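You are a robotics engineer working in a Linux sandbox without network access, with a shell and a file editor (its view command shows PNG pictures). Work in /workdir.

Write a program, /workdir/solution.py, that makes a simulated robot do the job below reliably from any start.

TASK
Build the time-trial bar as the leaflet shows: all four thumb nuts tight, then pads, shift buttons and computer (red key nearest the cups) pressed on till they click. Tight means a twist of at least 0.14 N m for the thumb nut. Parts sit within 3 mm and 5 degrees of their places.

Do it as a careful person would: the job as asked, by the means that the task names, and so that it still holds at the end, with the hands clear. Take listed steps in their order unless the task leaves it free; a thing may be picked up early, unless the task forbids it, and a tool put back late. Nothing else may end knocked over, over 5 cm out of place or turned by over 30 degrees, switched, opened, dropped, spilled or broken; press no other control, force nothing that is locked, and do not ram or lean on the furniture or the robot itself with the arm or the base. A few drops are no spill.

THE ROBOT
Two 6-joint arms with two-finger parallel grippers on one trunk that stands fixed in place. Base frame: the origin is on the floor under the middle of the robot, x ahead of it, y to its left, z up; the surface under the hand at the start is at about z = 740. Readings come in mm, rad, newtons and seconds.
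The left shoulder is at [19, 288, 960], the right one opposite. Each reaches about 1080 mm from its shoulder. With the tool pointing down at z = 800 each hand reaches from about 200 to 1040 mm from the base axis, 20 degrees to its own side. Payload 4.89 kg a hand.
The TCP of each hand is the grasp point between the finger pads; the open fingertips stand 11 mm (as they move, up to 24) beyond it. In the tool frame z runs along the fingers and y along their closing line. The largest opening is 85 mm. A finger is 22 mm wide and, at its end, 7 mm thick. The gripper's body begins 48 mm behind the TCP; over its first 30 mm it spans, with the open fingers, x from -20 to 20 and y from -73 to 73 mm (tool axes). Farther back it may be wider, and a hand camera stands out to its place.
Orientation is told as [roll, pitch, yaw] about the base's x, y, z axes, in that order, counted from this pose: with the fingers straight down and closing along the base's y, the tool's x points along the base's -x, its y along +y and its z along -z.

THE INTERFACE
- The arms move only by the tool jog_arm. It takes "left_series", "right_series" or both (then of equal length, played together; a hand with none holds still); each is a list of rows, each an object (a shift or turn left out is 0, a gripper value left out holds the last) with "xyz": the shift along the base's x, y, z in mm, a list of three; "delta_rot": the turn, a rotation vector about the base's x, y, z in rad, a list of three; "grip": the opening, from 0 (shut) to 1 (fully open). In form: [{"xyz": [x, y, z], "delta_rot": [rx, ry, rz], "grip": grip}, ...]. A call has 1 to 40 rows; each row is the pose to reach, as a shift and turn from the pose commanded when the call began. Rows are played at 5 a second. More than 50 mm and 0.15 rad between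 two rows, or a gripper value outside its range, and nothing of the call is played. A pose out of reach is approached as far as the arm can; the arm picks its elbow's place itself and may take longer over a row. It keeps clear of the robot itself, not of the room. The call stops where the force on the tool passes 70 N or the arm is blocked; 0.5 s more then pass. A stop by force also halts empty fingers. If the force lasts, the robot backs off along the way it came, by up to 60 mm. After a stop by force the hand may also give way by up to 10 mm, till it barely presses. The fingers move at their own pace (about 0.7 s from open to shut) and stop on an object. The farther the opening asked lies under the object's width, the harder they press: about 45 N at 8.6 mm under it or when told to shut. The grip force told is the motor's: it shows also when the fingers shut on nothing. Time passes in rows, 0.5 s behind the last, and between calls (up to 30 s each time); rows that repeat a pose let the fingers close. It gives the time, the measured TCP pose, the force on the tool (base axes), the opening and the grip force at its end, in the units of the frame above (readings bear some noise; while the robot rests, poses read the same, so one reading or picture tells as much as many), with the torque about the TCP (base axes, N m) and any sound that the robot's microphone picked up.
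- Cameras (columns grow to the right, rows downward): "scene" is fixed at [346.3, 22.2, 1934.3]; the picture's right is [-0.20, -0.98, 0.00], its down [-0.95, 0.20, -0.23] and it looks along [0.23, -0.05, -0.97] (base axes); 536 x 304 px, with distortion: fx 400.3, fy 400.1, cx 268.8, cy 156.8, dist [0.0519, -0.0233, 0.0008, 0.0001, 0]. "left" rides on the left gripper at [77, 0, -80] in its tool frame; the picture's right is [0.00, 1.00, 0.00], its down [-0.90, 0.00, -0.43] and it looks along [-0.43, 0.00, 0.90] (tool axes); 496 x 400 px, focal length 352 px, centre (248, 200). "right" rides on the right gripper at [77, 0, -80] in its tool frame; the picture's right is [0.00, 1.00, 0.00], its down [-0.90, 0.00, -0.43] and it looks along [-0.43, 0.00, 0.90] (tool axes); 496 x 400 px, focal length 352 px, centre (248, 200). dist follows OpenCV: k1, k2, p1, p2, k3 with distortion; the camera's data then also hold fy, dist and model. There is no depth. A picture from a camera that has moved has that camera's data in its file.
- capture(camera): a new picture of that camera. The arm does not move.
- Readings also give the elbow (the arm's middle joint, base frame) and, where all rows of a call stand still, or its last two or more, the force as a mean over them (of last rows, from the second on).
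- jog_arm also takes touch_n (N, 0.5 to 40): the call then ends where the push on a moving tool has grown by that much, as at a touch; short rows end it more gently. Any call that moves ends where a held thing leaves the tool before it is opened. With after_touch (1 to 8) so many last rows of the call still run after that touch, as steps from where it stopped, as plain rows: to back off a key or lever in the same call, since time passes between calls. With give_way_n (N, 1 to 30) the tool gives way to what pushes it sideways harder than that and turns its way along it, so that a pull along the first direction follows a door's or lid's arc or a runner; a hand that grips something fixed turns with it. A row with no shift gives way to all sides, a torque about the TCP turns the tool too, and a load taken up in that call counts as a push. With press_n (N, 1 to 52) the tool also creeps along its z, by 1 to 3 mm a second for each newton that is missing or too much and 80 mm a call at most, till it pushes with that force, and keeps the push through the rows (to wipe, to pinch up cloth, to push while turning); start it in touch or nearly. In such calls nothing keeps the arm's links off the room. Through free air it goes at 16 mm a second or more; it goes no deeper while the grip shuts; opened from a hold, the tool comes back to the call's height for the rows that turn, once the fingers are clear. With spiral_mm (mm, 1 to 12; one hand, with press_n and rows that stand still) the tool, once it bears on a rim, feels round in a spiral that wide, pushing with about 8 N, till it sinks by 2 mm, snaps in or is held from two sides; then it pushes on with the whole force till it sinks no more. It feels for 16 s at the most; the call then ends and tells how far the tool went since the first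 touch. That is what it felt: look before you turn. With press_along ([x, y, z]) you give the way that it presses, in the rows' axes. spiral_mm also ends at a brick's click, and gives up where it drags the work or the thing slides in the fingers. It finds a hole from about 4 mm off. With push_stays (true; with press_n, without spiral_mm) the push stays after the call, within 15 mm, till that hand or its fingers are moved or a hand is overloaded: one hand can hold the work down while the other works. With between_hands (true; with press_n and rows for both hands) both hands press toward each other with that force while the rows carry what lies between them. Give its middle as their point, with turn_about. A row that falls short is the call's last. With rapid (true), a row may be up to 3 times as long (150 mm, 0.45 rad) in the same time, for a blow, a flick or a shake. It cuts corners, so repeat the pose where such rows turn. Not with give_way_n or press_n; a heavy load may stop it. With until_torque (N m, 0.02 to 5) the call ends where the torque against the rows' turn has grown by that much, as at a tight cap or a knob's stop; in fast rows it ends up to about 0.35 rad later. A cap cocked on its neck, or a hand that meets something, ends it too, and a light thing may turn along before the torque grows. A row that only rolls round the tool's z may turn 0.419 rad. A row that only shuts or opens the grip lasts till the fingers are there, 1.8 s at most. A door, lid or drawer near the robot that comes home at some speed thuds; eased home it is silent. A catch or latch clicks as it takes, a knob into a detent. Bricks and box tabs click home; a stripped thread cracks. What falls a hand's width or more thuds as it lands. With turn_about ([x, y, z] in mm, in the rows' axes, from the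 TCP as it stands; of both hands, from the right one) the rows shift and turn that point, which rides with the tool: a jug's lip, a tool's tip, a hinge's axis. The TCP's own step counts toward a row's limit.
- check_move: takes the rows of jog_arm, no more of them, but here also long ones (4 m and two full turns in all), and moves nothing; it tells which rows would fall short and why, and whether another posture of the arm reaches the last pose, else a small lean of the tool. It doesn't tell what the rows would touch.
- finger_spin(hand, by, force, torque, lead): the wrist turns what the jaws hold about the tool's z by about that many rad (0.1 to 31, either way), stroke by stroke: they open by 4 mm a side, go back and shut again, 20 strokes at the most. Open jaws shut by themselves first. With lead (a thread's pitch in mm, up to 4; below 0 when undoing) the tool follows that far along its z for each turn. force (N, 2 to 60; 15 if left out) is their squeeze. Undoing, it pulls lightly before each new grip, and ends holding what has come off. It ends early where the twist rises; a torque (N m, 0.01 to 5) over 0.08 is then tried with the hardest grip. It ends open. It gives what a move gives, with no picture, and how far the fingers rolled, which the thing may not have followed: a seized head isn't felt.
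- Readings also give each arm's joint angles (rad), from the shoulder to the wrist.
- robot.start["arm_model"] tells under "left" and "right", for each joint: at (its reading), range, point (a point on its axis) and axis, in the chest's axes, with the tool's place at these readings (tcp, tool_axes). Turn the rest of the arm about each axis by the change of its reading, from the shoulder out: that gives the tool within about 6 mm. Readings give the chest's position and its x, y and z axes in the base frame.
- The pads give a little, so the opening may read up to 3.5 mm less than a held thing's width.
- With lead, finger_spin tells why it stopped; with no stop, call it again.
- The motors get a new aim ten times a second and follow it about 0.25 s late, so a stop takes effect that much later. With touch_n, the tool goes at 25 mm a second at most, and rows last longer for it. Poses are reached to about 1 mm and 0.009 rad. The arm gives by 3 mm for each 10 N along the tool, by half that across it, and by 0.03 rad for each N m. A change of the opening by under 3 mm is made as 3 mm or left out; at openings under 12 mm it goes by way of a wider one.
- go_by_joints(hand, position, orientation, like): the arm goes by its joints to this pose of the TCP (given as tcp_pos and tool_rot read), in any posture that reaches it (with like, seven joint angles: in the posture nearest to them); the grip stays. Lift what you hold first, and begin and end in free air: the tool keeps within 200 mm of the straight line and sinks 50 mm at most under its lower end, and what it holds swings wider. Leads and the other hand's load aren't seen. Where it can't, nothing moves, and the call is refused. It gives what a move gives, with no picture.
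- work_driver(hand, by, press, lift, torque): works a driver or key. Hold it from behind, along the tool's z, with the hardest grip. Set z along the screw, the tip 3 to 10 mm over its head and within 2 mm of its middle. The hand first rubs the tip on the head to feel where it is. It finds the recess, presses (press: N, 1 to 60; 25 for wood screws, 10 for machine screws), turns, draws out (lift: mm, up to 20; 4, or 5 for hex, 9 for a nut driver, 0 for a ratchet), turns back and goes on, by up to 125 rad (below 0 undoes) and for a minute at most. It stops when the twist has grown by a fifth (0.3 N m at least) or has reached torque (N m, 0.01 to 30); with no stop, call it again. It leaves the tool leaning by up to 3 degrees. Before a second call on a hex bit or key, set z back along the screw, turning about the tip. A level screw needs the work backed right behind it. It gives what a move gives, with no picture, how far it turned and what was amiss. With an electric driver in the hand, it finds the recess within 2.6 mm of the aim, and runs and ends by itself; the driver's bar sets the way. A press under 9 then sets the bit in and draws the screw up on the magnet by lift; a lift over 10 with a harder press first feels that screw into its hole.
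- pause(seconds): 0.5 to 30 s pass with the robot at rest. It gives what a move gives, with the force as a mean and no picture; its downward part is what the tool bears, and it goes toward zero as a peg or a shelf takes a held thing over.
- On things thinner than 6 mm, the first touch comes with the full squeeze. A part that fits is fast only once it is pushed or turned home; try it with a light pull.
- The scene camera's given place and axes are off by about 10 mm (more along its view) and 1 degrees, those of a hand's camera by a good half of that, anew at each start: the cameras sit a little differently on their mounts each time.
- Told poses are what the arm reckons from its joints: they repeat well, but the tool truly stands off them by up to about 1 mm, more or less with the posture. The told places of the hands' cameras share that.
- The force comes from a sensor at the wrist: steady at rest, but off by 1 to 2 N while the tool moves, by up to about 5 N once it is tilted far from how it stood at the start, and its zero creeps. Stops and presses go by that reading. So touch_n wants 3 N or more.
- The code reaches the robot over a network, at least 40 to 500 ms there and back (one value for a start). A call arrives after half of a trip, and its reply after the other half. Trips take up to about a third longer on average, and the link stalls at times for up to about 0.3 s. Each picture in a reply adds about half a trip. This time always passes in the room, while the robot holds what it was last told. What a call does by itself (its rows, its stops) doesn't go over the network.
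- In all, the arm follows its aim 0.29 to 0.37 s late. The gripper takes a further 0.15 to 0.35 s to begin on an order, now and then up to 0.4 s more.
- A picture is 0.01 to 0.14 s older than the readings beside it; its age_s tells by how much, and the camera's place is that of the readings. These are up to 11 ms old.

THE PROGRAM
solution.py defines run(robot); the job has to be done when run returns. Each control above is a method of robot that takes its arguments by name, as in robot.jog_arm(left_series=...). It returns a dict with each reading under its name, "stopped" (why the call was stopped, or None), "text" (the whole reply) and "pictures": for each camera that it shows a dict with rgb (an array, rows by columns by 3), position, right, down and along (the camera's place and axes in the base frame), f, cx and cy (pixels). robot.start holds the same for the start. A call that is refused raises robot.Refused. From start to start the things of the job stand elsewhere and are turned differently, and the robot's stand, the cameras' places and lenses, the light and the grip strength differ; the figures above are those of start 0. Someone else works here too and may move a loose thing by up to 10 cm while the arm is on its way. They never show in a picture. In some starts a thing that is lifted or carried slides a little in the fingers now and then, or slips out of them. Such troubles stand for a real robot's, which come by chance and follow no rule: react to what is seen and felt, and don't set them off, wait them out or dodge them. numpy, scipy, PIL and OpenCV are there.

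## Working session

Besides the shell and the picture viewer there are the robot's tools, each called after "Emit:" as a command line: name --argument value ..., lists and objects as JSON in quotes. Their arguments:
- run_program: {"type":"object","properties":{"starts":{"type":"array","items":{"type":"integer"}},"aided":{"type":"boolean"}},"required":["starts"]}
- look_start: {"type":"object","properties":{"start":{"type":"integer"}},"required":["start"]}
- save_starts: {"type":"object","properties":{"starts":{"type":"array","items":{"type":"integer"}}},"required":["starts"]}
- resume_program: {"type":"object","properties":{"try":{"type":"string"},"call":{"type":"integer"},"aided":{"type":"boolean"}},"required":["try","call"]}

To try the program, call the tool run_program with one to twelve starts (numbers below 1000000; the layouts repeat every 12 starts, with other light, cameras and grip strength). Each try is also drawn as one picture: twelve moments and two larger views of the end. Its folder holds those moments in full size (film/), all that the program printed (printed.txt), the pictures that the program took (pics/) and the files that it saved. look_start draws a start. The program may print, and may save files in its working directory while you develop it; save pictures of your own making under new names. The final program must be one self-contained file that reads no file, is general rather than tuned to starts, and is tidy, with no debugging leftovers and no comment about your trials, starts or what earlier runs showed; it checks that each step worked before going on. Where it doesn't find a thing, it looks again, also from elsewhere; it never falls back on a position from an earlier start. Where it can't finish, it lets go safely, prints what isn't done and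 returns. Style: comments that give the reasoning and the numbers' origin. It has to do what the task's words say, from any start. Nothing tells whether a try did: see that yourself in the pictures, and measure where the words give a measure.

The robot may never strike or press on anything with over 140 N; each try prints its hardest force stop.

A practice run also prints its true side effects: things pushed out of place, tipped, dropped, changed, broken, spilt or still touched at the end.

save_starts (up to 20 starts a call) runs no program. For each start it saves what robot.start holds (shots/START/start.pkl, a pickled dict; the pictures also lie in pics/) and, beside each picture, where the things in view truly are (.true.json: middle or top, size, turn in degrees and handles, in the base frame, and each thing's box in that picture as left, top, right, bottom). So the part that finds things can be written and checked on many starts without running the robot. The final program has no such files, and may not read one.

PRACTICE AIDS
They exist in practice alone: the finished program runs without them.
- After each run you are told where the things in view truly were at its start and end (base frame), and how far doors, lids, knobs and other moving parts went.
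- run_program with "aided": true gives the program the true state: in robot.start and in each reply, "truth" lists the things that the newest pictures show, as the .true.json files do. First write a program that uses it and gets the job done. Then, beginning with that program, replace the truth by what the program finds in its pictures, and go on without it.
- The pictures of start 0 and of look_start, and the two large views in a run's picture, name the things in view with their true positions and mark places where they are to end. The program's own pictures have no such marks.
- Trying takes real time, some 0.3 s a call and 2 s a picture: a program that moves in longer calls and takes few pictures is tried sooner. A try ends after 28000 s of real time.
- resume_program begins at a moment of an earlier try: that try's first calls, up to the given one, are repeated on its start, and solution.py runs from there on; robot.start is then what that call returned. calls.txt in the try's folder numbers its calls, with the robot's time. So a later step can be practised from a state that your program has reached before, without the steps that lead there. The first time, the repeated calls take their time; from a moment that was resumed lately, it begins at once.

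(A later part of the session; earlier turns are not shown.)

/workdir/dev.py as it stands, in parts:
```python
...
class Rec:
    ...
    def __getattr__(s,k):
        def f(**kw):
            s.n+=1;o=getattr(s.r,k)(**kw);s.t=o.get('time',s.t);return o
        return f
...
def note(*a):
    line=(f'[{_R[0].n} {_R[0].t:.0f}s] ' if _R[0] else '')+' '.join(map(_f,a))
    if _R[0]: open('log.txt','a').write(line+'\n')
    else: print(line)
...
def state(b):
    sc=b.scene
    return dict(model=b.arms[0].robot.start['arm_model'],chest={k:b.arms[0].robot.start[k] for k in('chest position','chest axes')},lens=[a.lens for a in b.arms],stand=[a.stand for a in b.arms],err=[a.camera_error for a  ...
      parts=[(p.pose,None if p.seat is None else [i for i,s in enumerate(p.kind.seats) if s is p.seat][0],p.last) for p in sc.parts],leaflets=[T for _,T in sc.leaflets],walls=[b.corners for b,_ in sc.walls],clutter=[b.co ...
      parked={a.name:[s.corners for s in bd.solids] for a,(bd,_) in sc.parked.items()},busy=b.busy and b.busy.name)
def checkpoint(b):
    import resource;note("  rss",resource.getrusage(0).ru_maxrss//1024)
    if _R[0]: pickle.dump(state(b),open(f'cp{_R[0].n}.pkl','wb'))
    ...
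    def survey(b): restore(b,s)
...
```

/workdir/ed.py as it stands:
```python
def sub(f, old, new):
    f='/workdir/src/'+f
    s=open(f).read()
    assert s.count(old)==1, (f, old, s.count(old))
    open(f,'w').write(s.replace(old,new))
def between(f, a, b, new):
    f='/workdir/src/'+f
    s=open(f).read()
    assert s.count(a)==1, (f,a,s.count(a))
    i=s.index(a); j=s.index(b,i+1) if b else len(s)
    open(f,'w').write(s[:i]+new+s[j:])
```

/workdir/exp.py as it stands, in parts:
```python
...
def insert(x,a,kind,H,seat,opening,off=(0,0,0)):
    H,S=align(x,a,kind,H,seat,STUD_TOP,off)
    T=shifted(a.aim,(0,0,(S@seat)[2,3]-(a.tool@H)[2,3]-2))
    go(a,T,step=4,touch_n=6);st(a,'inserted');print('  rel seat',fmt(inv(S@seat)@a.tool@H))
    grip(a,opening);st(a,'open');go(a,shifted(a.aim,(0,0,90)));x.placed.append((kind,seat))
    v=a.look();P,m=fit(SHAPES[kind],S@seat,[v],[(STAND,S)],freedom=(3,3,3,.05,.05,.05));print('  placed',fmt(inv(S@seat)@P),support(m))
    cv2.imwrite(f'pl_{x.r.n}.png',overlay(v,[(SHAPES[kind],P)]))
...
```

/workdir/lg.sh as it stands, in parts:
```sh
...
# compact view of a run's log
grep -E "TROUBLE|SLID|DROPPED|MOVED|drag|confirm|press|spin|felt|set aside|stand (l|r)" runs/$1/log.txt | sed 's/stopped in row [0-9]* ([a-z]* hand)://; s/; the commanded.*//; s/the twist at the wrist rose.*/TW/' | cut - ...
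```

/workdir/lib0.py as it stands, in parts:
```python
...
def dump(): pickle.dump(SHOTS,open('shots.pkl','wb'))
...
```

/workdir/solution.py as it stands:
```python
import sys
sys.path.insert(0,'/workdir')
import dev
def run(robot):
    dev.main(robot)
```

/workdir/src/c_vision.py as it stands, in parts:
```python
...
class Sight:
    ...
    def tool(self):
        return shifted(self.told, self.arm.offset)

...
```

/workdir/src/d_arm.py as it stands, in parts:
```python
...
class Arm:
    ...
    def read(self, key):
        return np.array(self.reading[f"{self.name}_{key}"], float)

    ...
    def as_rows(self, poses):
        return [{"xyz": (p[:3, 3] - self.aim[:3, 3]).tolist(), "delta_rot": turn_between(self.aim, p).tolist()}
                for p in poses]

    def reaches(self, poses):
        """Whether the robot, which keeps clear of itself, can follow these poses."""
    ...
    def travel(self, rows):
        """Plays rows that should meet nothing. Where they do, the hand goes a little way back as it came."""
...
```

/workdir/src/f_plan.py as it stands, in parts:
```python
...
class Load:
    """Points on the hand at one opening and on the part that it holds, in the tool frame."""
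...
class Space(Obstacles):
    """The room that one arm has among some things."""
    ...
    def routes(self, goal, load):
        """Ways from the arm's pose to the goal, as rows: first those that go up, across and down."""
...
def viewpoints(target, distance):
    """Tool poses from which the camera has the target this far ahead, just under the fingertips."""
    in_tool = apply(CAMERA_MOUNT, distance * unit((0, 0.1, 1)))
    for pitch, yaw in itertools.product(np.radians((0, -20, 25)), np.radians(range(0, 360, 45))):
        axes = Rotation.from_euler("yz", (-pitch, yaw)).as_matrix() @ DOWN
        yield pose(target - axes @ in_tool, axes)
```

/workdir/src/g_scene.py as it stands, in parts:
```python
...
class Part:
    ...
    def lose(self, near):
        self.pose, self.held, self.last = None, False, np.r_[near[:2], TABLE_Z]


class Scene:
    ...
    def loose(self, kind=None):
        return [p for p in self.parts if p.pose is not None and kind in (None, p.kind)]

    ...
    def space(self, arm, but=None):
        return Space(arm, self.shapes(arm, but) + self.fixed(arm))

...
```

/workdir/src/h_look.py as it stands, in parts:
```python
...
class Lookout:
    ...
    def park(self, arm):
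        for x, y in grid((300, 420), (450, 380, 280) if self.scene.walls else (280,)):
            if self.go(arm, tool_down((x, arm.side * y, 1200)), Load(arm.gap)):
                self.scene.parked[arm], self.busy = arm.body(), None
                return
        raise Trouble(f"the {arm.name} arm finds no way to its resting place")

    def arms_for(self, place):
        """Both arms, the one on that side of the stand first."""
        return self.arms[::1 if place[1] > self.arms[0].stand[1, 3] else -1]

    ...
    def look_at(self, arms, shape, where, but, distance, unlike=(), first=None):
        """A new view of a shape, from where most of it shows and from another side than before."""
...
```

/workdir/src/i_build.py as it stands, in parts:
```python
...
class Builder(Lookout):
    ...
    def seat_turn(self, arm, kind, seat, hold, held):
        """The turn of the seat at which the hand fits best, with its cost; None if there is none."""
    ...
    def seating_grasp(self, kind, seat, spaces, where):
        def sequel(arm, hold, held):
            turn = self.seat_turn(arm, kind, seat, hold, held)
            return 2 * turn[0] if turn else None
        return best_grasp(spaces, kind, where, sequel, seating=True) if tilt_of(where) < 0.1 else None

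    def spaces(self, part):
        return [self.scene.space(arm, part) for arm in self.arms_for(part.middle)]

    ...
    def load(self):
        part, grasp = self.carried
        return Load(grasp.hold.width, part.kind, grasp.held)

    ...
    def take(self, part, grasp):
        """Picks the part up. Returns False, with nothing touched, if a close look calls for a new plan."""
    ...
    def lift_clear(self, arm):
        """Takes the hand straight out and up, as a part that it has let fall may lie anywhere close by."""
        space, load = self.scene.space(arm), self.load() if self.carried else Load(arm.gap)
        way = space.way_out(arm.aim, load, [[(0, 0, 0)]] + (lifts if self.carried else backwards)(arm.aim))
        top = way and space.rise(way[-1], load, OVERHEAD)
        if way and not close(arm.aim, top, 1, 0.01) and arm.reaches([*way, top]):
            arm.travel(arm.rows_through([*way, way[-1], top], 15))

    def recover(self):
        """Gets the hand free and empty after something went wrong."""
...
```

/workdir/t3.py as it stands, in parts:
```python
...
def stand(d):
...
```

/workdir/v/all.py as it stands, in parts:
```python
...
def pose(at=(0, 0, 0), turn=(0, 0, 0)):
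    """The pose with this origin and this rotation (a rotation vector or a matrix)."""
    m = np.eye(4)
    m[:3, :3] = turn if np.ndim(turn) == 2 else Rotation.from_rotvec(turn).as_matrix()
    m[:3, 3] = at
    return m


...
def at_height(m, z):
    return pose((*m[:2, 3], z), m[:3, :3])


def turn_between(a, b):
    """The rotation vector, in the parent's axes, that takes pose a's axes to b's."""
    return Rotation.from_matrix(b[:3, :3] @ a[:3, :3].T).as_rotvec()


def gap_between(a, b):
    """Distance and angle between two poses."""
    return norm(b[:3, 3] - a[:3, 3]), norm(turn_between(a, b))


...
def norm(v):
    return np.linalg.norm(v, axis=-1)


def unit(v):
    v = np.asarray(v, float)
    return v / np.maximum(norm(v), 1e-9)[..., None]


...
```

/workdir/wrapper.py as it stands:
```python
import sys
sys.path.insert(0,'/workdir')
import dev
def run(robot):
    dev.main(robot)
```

```bash
cd /workdir; sleep 200; cat v/d0.txt | cut -c1-300
```

```text
11 [3.6 1.1] 0 13 mean 0.6 [('thumb nut', 0.37), ('pad', 0.37), ('silver riser', 0.34), ('thumb nut', 0.21)] ['bridge']
11 [3.6 1.1] 1 16 mean 0.62 [('pad', 0.37), ('silver riser', 0.34)] []
0 [-1.2  1.8] 0 18 mean 0.56 [] []
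0 [-1.2  1.8] 1 18 mean 0.6 [] []
1 [0.5 0.5] 0 17 mean 0.59 [('thumb nut', 0.38)] []
1 [0.5 0.5] 1 17 mean 0.59 [('thumb nut', 0.38)] []
2 [2.3 0.5] 0 16 mean 0.56 [('thumb nut', 0.47), ('thumb nut', 0.38)] []
2 [2.3 0.5] 1 17 mean 0.59 [('thumb nut', 0.49)] []
3 [ 0.2 -0.7] 0 17 mean 0.61 [('thumb nut', 0.26)] []
3 [ 0.2 -0.7] 1 17 mean 0.61 [('thumb nut', 0.25)] []
4 [-0.7 -1.4] 0 18 mean 0.6 [] []
4 [-0.7 -1.4] 1 18 mean 0.61 [] []
```

```bash
cd /workdir; cat > exp_drop.py <<'EOF'
import sys; sys.path.insert(0,'/workdir')
from dev import *
import dev
def run(robot):
    b=Builder(Rec(robot));b.survey();sc=b.scene;rng=np.random.default_rng(int(abs(b.arms[0].stand[0,3]*100)));checkpoint(b);out=[]
    todo=sorted(sc.loose(),key=lambda p:rng.random())
    for part in todo:
        try:
            kind=part.kind
            if part.pose is None or (kind.name=='extension' and norm(part.pose[:2,3]-(532,85))<20): continue
            seat=kind.seats[rng.integers(len(kind.seats))]
            g=b.seating_grasp(kind,seat,b.spaces(part),part.pose)
            if g is None: continue
            turned=b.seat_turn(g.arm,kind,seat,g.hold,g.held)[1]
            if not b.take(part,g): continue
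            g=b.carried[1];arm=g.arm
            rows=next(sc.space(arm).routes(arm.stand@at_height(turned,kind.hover)@inv(g.held),b.load()))
            k=int(rng.integers(1,max(2,len(rows)-4)))
            R=arm.as_rows(rows[:min(len(rows),k+5)]);R[k]['grip']=min(1,(g.hold.width+12)/85);arm.jog(R)
            b.carried=None;part.lose(arm.tool[:3,3]);part.fell=True;at=arm.tool
            robot.pause(seconds=1.5);b.lift_clear(arm);views=[];truths={}
            for _ in range(4):
                views+=b.look_at(b.arms_for(part.last),kind.shape,pose(part.last),None,340,views)
                for t in b.arms[0].robot.last.get('truth') or []: truths[tuple(t['centre'])]=t
            note('DROP',kind.name,k,len(rows),at)
            out.append(dict(kind=kind.name,at=at,last=part.last,state=state(b),views=[(v.arm.name,v.told,v.gap,v.rgb) for v in views],truth=list(truths.values())))
            part.last=None;pickle.dump(out,open('drops.pkl','wb'))
        except (Trouble,StopIteration) as e:
            note('TROUBLE',e)
            try: b.recover()
            except Trouble as e: note('TROUBLE2',e);break
EOF
python - <<'EOF'
s=open('/workdir/dev.py').read()
s=s.replace("s.n+=1;o=getattr(s.r,k)(**kw);s.t=o.get('time',s.t);return o","s.n+=1;o=getattr(s.r,k)(**kw);s.t=o.get('time',s.t);s.last=o;return o")
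open('/workdir/dev.py','w').write(s)
EOF
cp exp_drop.py solution.py; python -c "import exp_drop"
```

```text
(no output)
```

Emit:
run_program --starts '[50,51,54,57]' --aided true

```text
start 50: the program ran to its end; ended at 1804 s after 4592 calls; force stops 0; side effects: tt button1 on the floor; picture: runs/028_start50/film.png
truly, at the start (base frame, mm): tall red riser middle [448.0, 157.0, 750.0], turned 12.0 degrees; tall red riser middle [444.0, -339.0, 750.0], turned -16.0 degrees; short silver riser middle [439.0, 488.0, 745.0], turned -131.0 degrees; short silver riser middle [660.0, -368.0, 745.0], turned 127.0 degrees; blue bridge middle [673.0, 21.0, 746.0], turned 4.0 degrees; bar extension middle [620.0, 354.0, 782.0], turned -92.0 degrees; bar extension middle [603.0, -131.0, 782.0], turned 109.0 degrees; white arm cup middle [340.0, 283.0, 750.0], turned -22.0 degrees; white arm cup middle [385.0, -175.0, 750.0], turned -36.0 degrees; thumb nut middle [477.0, 61.0, 746.0], turned -137.0 degrees; thumb nut middle [642.0, 147.0, 746.0], turned -175.0 degrees; grey arm pad middle [702.0, 459.0, 750.0], turned 155.0 degrees; orange shift button middle [535.0, 468.0, 752.0], turned -170.0 degrees; thumb nut middle [486.0, -45.0, 746.0], turned 114.0 degrees; thumb nut middle [486.0, -223.0, 746.0], turned -35.0 degrees; grey arm pad middle [652.0, -252.0, 750.0], turned -127.0 degrees
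truly, at the end (base frame, mm):

start 51: the program ran to its end; ended at 1299 s after 4998 calls; force stops 0; side effects: none; picture: runs/028_start51/film.png
truly, at the start (base frame, mm): tall red riser middle [886.0, 309.0, 750.0], turned -126.0 degrees; tall red riser middle [395.0, -535.0, 750.0], turned 70.0 degrees; short silver riser middle [594.0, 431.0, 745.0], turned -147.0 degrees; short silver riser middle [759.0, -563.0, 745.0], turned -169.0 degrees; blue bridge middle [730.0, -92.0, 746.0], turned -89.0 degrees; bar extension middle [596.0, 79.0, 782.0], turned -95.0 degrees; bar extension middle [675.0, -283.0, 782.0], turned -132.0 degrees; white arm cup middle [359.0, 100.0, 750.0], turned -106.0 degrees; white arm cup middle [454.0, -265.0, 750.0], turned 1.0 degrees; thumb nut middle [516.0, 318.0, 746.0], turned 130.0 degrees; thumb nut middle [781.0, 138.0, 746.0], turned -98.0 degrees; grey arm pad middle [573.0, 215.0, 750.0], turned 148.0 degrees; orange shift button middle [658.0, 15.0, 752.0], turned 24.0 degrees; thumb nut middle [503.0, -93.0, 746.0], turned 141.0 degrees; thumb nut middle [450.0, -378.0, 746.0], turned 109.0 degrees; grey arm pad middle [544.0, -485.0, 750.0], turned 112.0 degrees
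truly, at the end (base frame, mm): tall red riser middle [711.0, 138.0, 750.0], turned 73.0 degrees; tall red riser middle [451.0, -432.0, 750.0], turned 74.0 degrees; short silver riser middle [732.0, -485.0, 745.0], turned -169.0 degrees; blue bridge middle [735.0, -91.0, 746.0], turned -89.0 degrees; bar extension middle [596.0, 79.0, 782.0], turned -96.0 degrees; bar extension middle [675.0, -283.0, 782.0], turned -132.0 degrees; white arm cup middle [366.0, 88.0, 750.0], turned -105.0 degrees; white arm cup middle [454.0, -264.0, 750.0], turned -1.0 degrees; thumb nut middle [504.0, 302.0, 746.0], turned 130.0 degrees; thumb nut middle [591.0, 58.0, 750.0], turned -56.0 degrees; grey arm pad middle [588.0, 8.0, 828.0], turned 84.0 degrees; thumb nut middle [519.0, -104.0, 746.0], turned -57.0 degrees; thumb nut middle [472.0, -304.0, 750.0], turned 114.0 degrees; grey arm pad middle [552.0, -406.0, 750.0], turned 105.0 degrees; orange shift button middle [430.0, -254.0, 756.0], turned 8.0 degrees; bike computer middle [789.0, -216.0, 749.0], turned -76.0 degrees

start 54: the program ran to its end; ended at 1502 s after 2588 calls; force stops 0; side effects: none; picture: runs/028_start54/film.png
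truly, at the start (base frame, mm): tall red riser middle [683.0, 335.0, 750.0], turned 82.0 degrees; tall red riser middle [713.0, -506.0, 750.0], turned -178.0 degrees; short silver riser middle [507.0, 147.0, 745.0], turned 37.0 degrees; short silver riser middle [515.0, -335.0, 745.0], turned -107.0 degrees; blue bridge middle [836.0, -98.0, 746.0], turned -90.0 degrees; bar extension middle [724.0, 140.0, 782.0], turned -67.0 degrees; bar extension middle [718.0, -272.0, 782.0], turned -102.0 degrees; white arm cup middle [775.0, 436.0, 750.0], turned 41.0 degrees; white arm cup middle [688.0, -389.0, 750.0], turned -8.0 degrees; thumb nut middle [629.0, -14.0, 746.0], turned -74.0 degrees; thumb nut middle [508.0, -24.0, 746.0], turned -51.0 degrees; grey arm pad middle [959.0, 274.0, 750.0], turned 10.0 degrees; orange shift button middle [792.0, 46.0, 752.0], turned -175.0 degrees; thumb nut middle [632.0, -175.0, 746.0], turned -162.0 degrees; thumb nut middle [486.0, -422.0, 746.0], turned -43.0 degrees; grey arm pad middle [796.0, -497.0, 750.0], turned 166.0 degrees
truly, at the end (base frame, mm): tall red riser middle [683.0, 335.0, 750.0], turned 82.0 degrees; tall red riser middle [825.0, -245.0, 750.0], turned -57.0 degrees; short silver riser middle [510.0, 153.0, 745.0], turned 48.0 degrees; short silver riser middle [523.0, -329.0, 745.0], turned -85.0 degrees; blue bridge middle [823.0, -91.0, 750.0], turned -75.0 degrees; bar extension middle [724.0, 140.0, 782.0], turned -67.0 degrees; bar extension middle [718.0, -272.0, 782.0], turned -102.0 degrees; white arm cup middle [775.0, 436.0, 750.0], turned 41.0 degrees; white arm cup middle [671.0, -345.0, 750.0], turned -8.0 degrees; thumb nut middle [614.0, 31.0, 750.0], turned -139.0 degrees; thumb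 nut middle [512.0, -27.0, 746.0], turned -41.0 degrees; grey arm pad middle [898.0, 166.0, 750.0], turned 46.0 degrees; orange shift button middle [637.0, -49.0, 751.0], turned -35.0 degrees; thumb nut middle [686.0, -123.0, 756.0], turned 77.0 degrees; thumb nut middle [578.0, -365.0, 750.0], turned -56.0 degrees; grey arm pad middle [796.0, -497.0, 750.0], turned 166.0 degrees

start 57: the program ran to its end; ended at 1274 s after 5048 calls; force stops 0; side effects: tt computer was dropped, not set down; tt bridge was dropped, not set down; tt ext1 was dropped, not set down; tt ext0 was dropped, not set down; tt tall1 was dropped, not set down; picture: runs/028_start57/film.png
truly, at the start (base frame, mm): tall red riser middle [514.0, 75.0, 750.0], turned -24.0 degrees; tall red riser middle [448.0, -175.0, 750.0], turned -127.0 degrees; short silver riser middle [768.0, 246.0, 745.0], turned -145.0 degrees; short silver riser middle [751.0, -470.0, 745.0], turned 88.0 degrees; blue bridge middle [744.0, -10.0, 746.0], turned -88.0 degrees; bar extension middle [505.0, 334.0, 782.0], turned 57.0 degrees; bar extension middle [750.0, -262.0, 782.0], turned -96.0 degrees; white arm cup middle [823.0, 362.0, 750.0], turned 159.0 degrees; white arm cup middle [537.0, -285.0, 750.0], turned -96.0 degrees; thumb nut middle [517.0, 151.0, 746.0], turned 8.0 degrees; thumb nut middle [536.0, -204.0, 746.0], turned 23.0 degrees; grey arm pad middle [657.0, 125.0, 750.0], turned -100.0 degrees; orange shift button middle [700.0, 320.0, 752.0], turned -66.0 degrees; thumb nut middle [444.0, -277.0, 746.0], turned 28.0 degrees; thumb nut middle [713.0, -128.0, 746.0], turned -8.0 degrees; grey arm pad middle [710.0, -356.0, 750.0], turned -70.0 degrees
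truly, at the end (base frame, mm):
```

```bash
cd /workdir; cp wrapper.py solution.py; for s in 50 51 54 57; do grep -c UNREACH runs/028_start$s/log.txt; grep UNREACH runs/028_start$s/log.txt | sed 's/.*(row [0-9]*: //; s/; short.*//' | cut -c1-60 | sort | uniq -c | sort -rn | head -4; grep -c check_move runs/028_start$s/calls.txt; done; grep -n -m6 -B1 UNREACH runs/028_start57/log.txt | cut -c1-260; grep TROUBLE runs/028_start5*/log.txt | cut -c6-200
```

```text
4108
   3869 joint 6 at its end (1 is at the shoulder)
    195 joint 6 at its end (1 is at the shoulder); shor
     20 joint 6 at its end (1 is at the shoulder); s
     20 joint 3 at its end (1 is at the shoulder)
4260
4495
   4241 joint 6 at its end (1 is at the shoulder)
    126 joint 6 at its end (1 is at the shoulder); shor
     92 joint 3 at its end (1 is at the shoulder)
     24 joint 3, 6 at its end (1 is at the shoulder)
4649
2104
   1811 joint 6 at its end (1 is at the shoulder)
    183 joint 3 at its end (1 is at the shoulder)
     54 joint 6 at its end (1 is at the shoulder); shor
     36 joint 3, 6 at its end (1 is at the shoulder)
2253
4511
   4073 joint 6 at its end (1 is at the shoulder)
    203 joint 6 at its end (1 is at the shoulder); shor
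    197 joint 3 at its end (1 is at the shoulder)
     20 joint 6 at its end (1 is at the shoulder); 
4675
27-[114 159s]   gripped 24.10 53.5 [-0.2  0.1  1.3] [ 0.27 -0.56 -0.47] [ 0.22  0.04 -0.31]
28:[126 175s]   UNREACHABLE [699.17  13.86 977.79] [180. -20.  -0.] ow 24, 25, 26, 27, 28, 29, 30, 31, 32, 33, 34, 35 (row 24: joint 6 at its end (1 is at the shoulder); short by
29:[127 175s]   UNREACHABLE [699.17  13.86 977.79] [180. -20.  -0.] ow 24, 25, 26, 27, 28, 29, 30, 31, 32, 33, 34, 35 (row 24: joint 6 at its end (1 is at the shoulder); short by
30:[128 175s]   UNREACHABLE [699.17  13.86 977.79] [180. -20.  -0.] ow 24, 25, 26, 27, 28, 29, 30, 31, 32, 33, 34, 35 (row 24: joint 6 at its end (1 is at the shoulder); short by
31:[129 175s]   UNREACHABLE [699.17  13.86 977.79] [180. -20.  -0.] ow 24, 25, 26, 27, 28, 29, 30, 31, 32, 33, 34, 35 (row 24: joint 6 at its end (1 is at the shoulder); short by
32:[130 175s]   UNREACHABLE [699.17  13.86 977.79] [180. -20.  -0.] ow 24, 25, 26, 27, 28, 29, 30, 31, 32, 33, 34, 35 (row 24: joint 6 at its end (1 is at the shoulder); short by
33:[131 175s]   UNREACHABLE [699.17  13.86 977.79] [180. -20.  -0.] ow 24, 25, 26, 27, 28, 29, 30, 31, 32, 33, 34, 35 (row 24: joint 6 at its end (1 is at the shoulder); short by
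028_start50/log.txt:[2466 1037s] TROUBLE the left hand met something on its way in
028_start51/log.txt:[3210 866s] TROUBLE the right arm was stopped: stopped in row 5 (right hand): the held thing left the tool; the commanded pose is 
028_start54/log.txt:[220 259s] TROUBLE the left arm finds no way to its resting place
```

```bash
cd /workdir; for s in 50 51 54 57; do grep "UNREACH.*joint 3" runs/028_start$s/log.txt | sed 's/^\[[0-9]* [0-9]*s\] *UNREACHABLE//; s/ow [0-9, ]*(/(/' | cut -c1-110 | uniq -c -w 50 | head -5; done; cat > e4.py <<'EOF'
from ed import *
between('d_arm.py','    def as_rows(self','    def reaches','''    def as_rows(self, poses):
        """Poses as rows. A turn goes on past half a circle, as it would else be read the other way round."""
        rows, turn = [], np.zeros(3)
        for p in poses:
            short = turn_between(self.aim, p)
            turn = min(short, short - 2 * np.pi * unit(short), key=lambda way: norm(way - turn))
            rows.append({"xyz": (p[:3, 3] - self.aim[:3, 3]).tolist(), "delta_rot": turn.tolist()})
        return rows

''')
EOF
python e4.py; cat > exp_cm.py <<'EOF'
import sys; sys.path.insert(0,'/workdir')
from dev import *
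import dev
def run(robot):
    b=Builder(Rec(robot));L,R=b.arms
    for a in b.arms: b.park(a)
    rng=np.random.default_rng(0);sp=Space(R,[])
    V=list(viewpoints(np.array([650,-200,900.]),220))
    for i in range(25):
        T=V[rng.integers(len(V))];rows=next(sp.routes(T,Load(85)),None)
        if rows is None: continue
        tot=sum(gap_between(a,c)[1] for a,c in zip(rows,rows[1:]))
        ok=R.reaches(rows)
        try: R.travel(rows);res='ok'
        except Trouble as e: res=str(e)
        print(len(rows),round(tot,1),ok,res[:100])
EOF
cp exp_cm.py solution.py
```

```text
      2  [668.52 -41.27 898.97] [180.  25. -45.] w 17, 18, 19, 20, 21, 22, 23, 24, 25, 26, 27 (row 17: joint 3, 6 at i
      2  [ 637.78  -10.53 1020.48] [180.   0. -45.] w 17, 18, 19, 20, 21, 22, 23, 24, 25, 26, 27 (row 17: joint 3 at i
      1  [ 542.07  -50.18 1020.48] [180.   0. -90.] w 17, 18, 19, 20, 21, 22, 23, 24, 25 (row 17: joint 3 at its end (
      1  [ 542.07  -50.18 1020.48] [180.   0. -90.] w 16, 17, 18, 19, 20, 21, 22, 23, 24, 25 (row 16: joint 3 at its e
      1  [ 542.07  -50.18 1020.48] [180.   0. -90.] w 17, 18, 19, 20, 21, 22, 23, 24, 25 (row 17: joint 3 at its end (
      1  [ 577.97 -165.58 1016.48] [180.   0. -90.] w 18, 19, 20, 21, 22, 23 (row 18: joint 3 at its end (1 is at the 
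      1  [ 577.97 -165.58 1016.48] [180.   0. -90.] w 17, 18, 19, 20, 21, 22, 23 (row 17: joint 3 at its end (1 is at 
      1  [ 577.97 -165.58 1016.48] [180.   0. -90.] w 18, 19, 20, 21, 22, 23 (row 18: joint 3 at its end (1 is at the 
      1  [ 577.97 -165.58 1016.48] [180.   0. -90.] w 17, 18, 19, 20, 21, 22, 23 (row 17: joint 3 at its end (1 is at 
      4  [ 648.06 -100.31  956.59] [180.   0. -45.] w 17, 18, 19, 20, 21, 22, 23, 24, 25, 26 (row 17: joint 3, 6 at it
      3  [791.94 -70.16 956.59] [180.   0.  45.] (row 15: joint 3, 6 at its end (1 is at the shoulder); short by 4.0 m
      2  [791.94 -70.16 956.59] [180.   0.  45.] (row 16: joint 3 at its end (1 is at the shoulder); short by 6.0 mm a
      3  [791.94 -70.16 956.59] [180.   0.  45.] (row 15: joint 3, 6 at its end (1 is at the shoulder); short by 4.0 m
      2  [791.94 -70.16 956.59] [180.   0.  45.] (row 16: joint 3 at its end (1 is at the shoulder); short by 6.0 mm a
      5  [ 817.57  -44.53 1016.48] [180.   0.  45.] (row 27: joint 3 at its end (1 is at the shoulder); shor
      9  [831.01 -91.5  994.59] [180.   0.  45.] (row 26: joint 3 at its end (1 is at the shoulder); short by 4.0 mm a
      1  [831.01 -91.5  994.59] [180.   0.  45.] (row 28: joint 3 at its end (1 is at the shoulder); short by 4.0 mm 
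      1  [831.01 -91.5  994.59] [180.   0.  45.] (row 29: joint 3 at its end (1 is at the shoulder); short by 3.0
      2  [831.01 -91.5  994.59] [180.   0.  45.] (row 15: joint 3 at its end (1 is at the shoulder); short by 4.0 mm a
      9  [831.01 -91.5  994.59] [180.   0.  45.] (row 26: joint 3 at its end (1 is at the shoulder); short by 4.0 mm a
```

Emit:
run_program --starts '[50]'

```text
start 50: the program ran to its end; ended at 81 s after 46 calls; force stops 0; side effects: none; picture: runs/029_start50/film.png
truly, at the start (base frame, mm): tall red riser middle [448.0, 157.0, 750.0], turned 12.0 degrees; tall red riser middle [444.0, -339.0, 750.0], turned -16.0 degrees; short silver riser middle [439.0, 488.0, 745.0], turned -131.0 degrees; short silver riser middle [660.0, -368.0, 745.0], turned 127.0 degrees; blue bridge middle [673.0, 21.0, 746.0], turned 4.0 degrees; bar extension middle [620.0, 354.0, 782.0], turned -92.0 degrees; bar extension middle [603.0, -131.0, 782.0], turned 109.0 degrees; white arm cup middle [340.0, 283.0, 750.0], turned -22.0 degrees; white arm cup middle [385.0, -175.0, 750.0], turned -36.0 degrees; thumb nut middle [477.0, 61.0, 746.0], turned -137.0 degrees; thumb nut middle [642.0, 147.0, 746.0], turned -175.0 degrees; grey arm pad middle [702.0, 459.0, 750.0], turned 155.0 degrees; orange shift button middle [535.0, 468.0, 752.0], turned -170.0 degrees; thumb nut middle [486.0, -45.0, 746.0], turned 114.0 degrees; thumb nut middle [486.0, -223.0, 746.0], turned -35.0 degrees; grey arm pad middle [652.0, -252.0, 750.0], turned -127.0 degrees
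truly, at the end (base frame, mm): tall red riser middle [448.0, 157.0, 750.0], turned 12.0 degrees; tall red riser middle [444.0, -339.0, 750.0], turned -16.0 degrees; short silver riser middle [439.0, 488.0, 745.0], turned -131.0 degrees; short silver riser middle [660.0, -368.0, 745.0], turned 127.0 degrees; blue bridge middle [673.0, 21.0, 746.0], turned 4.0 degrees; bar extension middle [620.0, 354.0, 782.0], turned -92.0 degrees; bar extension middle [603.0, -131.0, 782.0], turned 109.0 degrees; white arm cup middle [340.0, 283.0, 750.0], turned -22.0 degrees; white arm cup middle [385.0, -175.0, 750.0], turned -36.0 degrees; thumb nut middle [477.0, 61.0, 746.0], turned -137.0 degrees; thumb nut middle [642.0, 147.0, 746.0], turned -175.0 degrees; grey arm pad middle [702.0, 459.0, 750.0], turned 155.0 degrees; orange shift button middle [535.0, 468.0, 752.0], turned -170.0 degrees; thumb nut middle [486.0, -45.0, 746.0], turned 114.0 degrees; thumb nut middle [486.0, -223.0, 746.0], turned -35.0 degrees; grey arm pad middle [652.0, -252.0, 750.0], turned -127.0 degrees
12 0.8 True ok
9 0.8 True ok
6 0.7 True ok
6 0.7 True ok
6 0.7 True ok
6 0.7 True ok
21 2.3 True ok
30 3.1 True ok
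18 1.7 True ok
12 1.0 True ok
12 1.0 True ok
12 1.4 True ok
18 1.7 True ok
12 1.4 True ok
1 0 True ok
12 1.0 True ok
4 0.3 True ok
33 3.8 True ok
18 2.2 True ok
4 0.3 True ok
9 0.8 True ok
```

```bash
cd /workdir && ls && wc -l src/*.py && cp wrapper.py solution.py && cat wrapper.py && cat dev.py
```

```text
__pycache__
ba.py
cal005.npy
cal005b.npy
cal12.pkl
dev.py
dry.py
e1.py
e2.py
e3.py
e4.py
ed.py
exp.py
exp_cm.py
exp_drop.py
fitdev.py
lg.sh
lib0.py
mont.py
ms.py
o1.txt
o2.txt
pics
rect.py
resume.txt
runs
shots
solution.py
src
src_bak_020
src_bak_025
start0
survey_test.py
sv.py
t1.py
t10.py
t2.py
t20.py
t21.py
t22.py
t23.py
t24.py
t25.py
t26.py
t27.py
t28.py
t29.py
t3.py
t30.py
t31.py
t32.py
t33.py
t34.py
t35.py
t36.py
t37.py
t38.py
t39.py
t4.py
t40.py
t41.py
t42.py
t43.py
t44.py
t45.py
t46.py
t47.py
t5.py
t50.py
t51.py
t52.py
t53.py
t54.py
t55.py
t56.py
t57.py
t6.py
t7.py
t8.py
t9.py
v
wrapper.py
   250 src/a_geom.py
   215 src/b_models.py
   235 src/c_vision.py
   198 src/d_arm.py
   180 src/e_find.py
   268 src/f_plan.py
   132 src/g_scene.py
   213 src/h_look.py
   561 src/i_build.py
  2252 total
import sys
sys.path.insert(0,'/workdir')
import dev
def run(robot):
    dev.main(robot)
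import pickle,time,glob,os
for _f in sorted(glob.glob('/workdir/src/*.py')): exec(compile(open(_f).read(),_f,'exec'))
np.set_printoptions(precision=2,suppress=True,linewidth=160)
rad=np.radians;deg=np.degrees
def fmt(T): return f"{T[:3,3].round(2)} {deg(Rotation.from_matrix(T[:3,:3]).as_euler('xyz')).round(2)}"
def overlay(v,items,sc=2,crop=False,g=.7,flip=True):
    im=cv2.resize((255*(v.rgb[:,:,::-1]/255.)**g).astype(np.uint8),None,fx=sc,fy=sc,interpolation=cv2.INTER_CUBIC);al=[]
    for sh,T in items:
        idx,_=sh.edges_seen(apply(inv(T),v.camera[:3,3]));uv=(v.project(apply(T,sh.points[idx]))+.5)*sc-.5;al.append(uv)
        for a in uv:
            if abs(a).max()<1e4: cv2.circle(im,(int(a[0]*8),int(a[1]*8)),6,(0,255,0),-1,cv2.LINE_AA,3)
    if crop:
        uv=np.vstack(al);lo=np.maximum(uv.min(0)-30,0).astype(int);hi=(uv.max(0)+30).astype(int);im=im[lo[1]:hi[1],lo[0]:hi[0]]
    return np.ascontiguousarray(im[::-1,::-1]) if flip else im
def stack(rows,f='/workdir/v/a.png'):
    R=[]
    for r in rows:
        H=max(i.shape[0] for i in r);R.append(np.hstack([cv2.copyMakeBorder(i,0,H-i.shape[0],0,4,0) for i in r]))
    W=max(i.shape[1] for i in R);cv2.imwrite(f,np.vstack([cv2.copyMakeBorder(i,0,4,0,W-i.shape[1],0) for i in R]))
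def sheet(ims,cols,f='/workdir/v/a.png'): stack([ims[i:i+cols] for i in range(0,len(ims),cols)],f)
def truth_pose(t):
    kind={'tall red riser':'red riser','short silver riser':'silver riser','blue bridge':'bridge','bar extension':'extension','white arm cup':'cup','thumb nut':'thumb nut','grey arm pad':'pad','orange shift button':'shift button','bike computer':'computer'}.get(t['name'])
    if kind is None: return None,None
    T=flat(*t['centre'][:2],740,rad(t['yaw']+90))@pose(({'bridge':-33,'extension':-62}.get(kind,0),0,0))
    return kind,T
def toolat(x,y,z,yaw=0,pitch=0): return pose((x,y,z),Rotation.from_euler('xyz',(0,-pitch,yaw)).as_matrix()@DOWN)
class FakeArm:
    def __init__(s): s.gap=85;s.camera_error=np.eye(4);s.offset=np.zeros(3)

KIND={k.name:k for k in KINDS}
SHAPES={k.name:k.shape for k in KINDS}

_T0=time.time();_R=[None]
class Rec:
    def __init__(s,r): s.r=r;s.start=r.start;s.n=0;s.Refused=r.Refused;s.t=0;_R[0]=s
    def __getattr__(s,k):
        def f(**kw):
            s.n+=1;o=getattr(s.r,k)(**kw);s.t=o.get('time',s.t);s.last=o;return o
        return f
def _f(x):
    if isinstance(x,np.ndarray) and x.shape==(4,4): return fmt(x)
    if isinstance(x,(float,np.floating)): return f'{x:.2f}'
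    if isinstance(x,Hold): return f'hold{np.round(x.centre).tolist()}'
    if isinstance(x,tuple): return ' '.join(map(_f,x))
    return str(x)[:110]
def note(*a):
    line=(f'[{_R[0].n} {_R[0].t:.0f}s] ' if _R[0] else '')+' '.join(map(_f,a))
    if _R[0]: open('log.txt','a').write(line+'\n')
    else: print(line)
def keep(view,items,tag):
    if _R[0]: cv2.imwrite(f'k{_R[0].n:04d}_{tag}.jpg',overlay(view,items,sc=1.5))
def state(b):
    sc=b.scene
    return dict(model=b.arms[0].robot.start['arm_model'],chest={k:b.arms[0].robot.start[k] for k in('chest position','chest axes')},lens=[a.lens for a in b.arms],stand=[a.stand for a in b.arms],err=[a.camera_error for a in b.arms],bias=[a.tcp_bias for a in b.arms],offset=[a.offset for a in b.arms],
      parts=[(p.pose,None if p.seat is None else [i for i,s in enumerate(p.kind.seats) if s is p.seat][0],p.last) for p in sc.parts],leaflets=[T for _,T in sc.leaflets],walls=[b.corners for b,_ in sc.walls],clutter=[b.corners for b,_ in sc.clutter],low=sc.low,high=sc.high,
      parked={a.name:[s.corners for s in bd.solids] for a,(bd,_) in sc.parked.items()},busy=b.busy and b.busy.name)
def checkpoint(b):
    import resource;note("  rss",resource.getrusage(0).ru_maxrss//1024)
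    if _R[0]: pickle.dump(state(b),open(f'cp{_R[0].n}.pkl','wb'))
def restore(b,s):
    sc=b.scene;I=np.eye(4)
    for a,S,e in zip(b.arms,s['stand'],s['err']): a.stand=S;a.camera_error=e
    for a,e in zip(b.arms,s.get('offset',())): a.offset=e
    for a,e in zip(b.arms,s.get('bias',())): a.tcp_bias=e;a.aim=a.tool
    for p,(T,i,last) in zip(sc.parts,s['parts']): p.pose=T;p.seat=None if i is None else p.kind.seats[i];p.last=last
    sc.leaflets=[(LEAFLET,T) for T in s['leaflets']];sc.walls=[(Body([np.where((c<500)&(np.ptp(c[:,1])<1500)&(np.arange(3)==0),-2000,c)]),I) for c in s['walls']];sc.clutter=[(Body([c]),I) for c in s['clutter']];sc.low=s['low'];sc.high=s['high']
    for a in b.arms:
        if a.name in s.get('parked',{}): sc.parked[a]=(Body(s['parked'][a.name]),I)
        if s.get('busy')==a.name: b.busy=a
def resumed(robot,f):
    s=pickle.load(open(f,'rb'));r=Rec(robot);r.start=dict(robot.start);r.start['arm_model']=s['model'];r.start.update(s['chest']);r.start['pictures']=dict(zip(('left','right'),s['lens']));r.n=int(f.split('cp')[-1][:-4])
    return r,s
def main(robot):
    if 'left' in (robot.start.get('pictures') or {}) and 'scene' in robot.start['pictures']: return run(Rec(robot))
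    r,s=resumed(robot,'/workdir/'+open('/workdir/resume.txt').read().strip())
    def survey(b): restore(b,s)
    Builder.survey=survey
    run(r)
```

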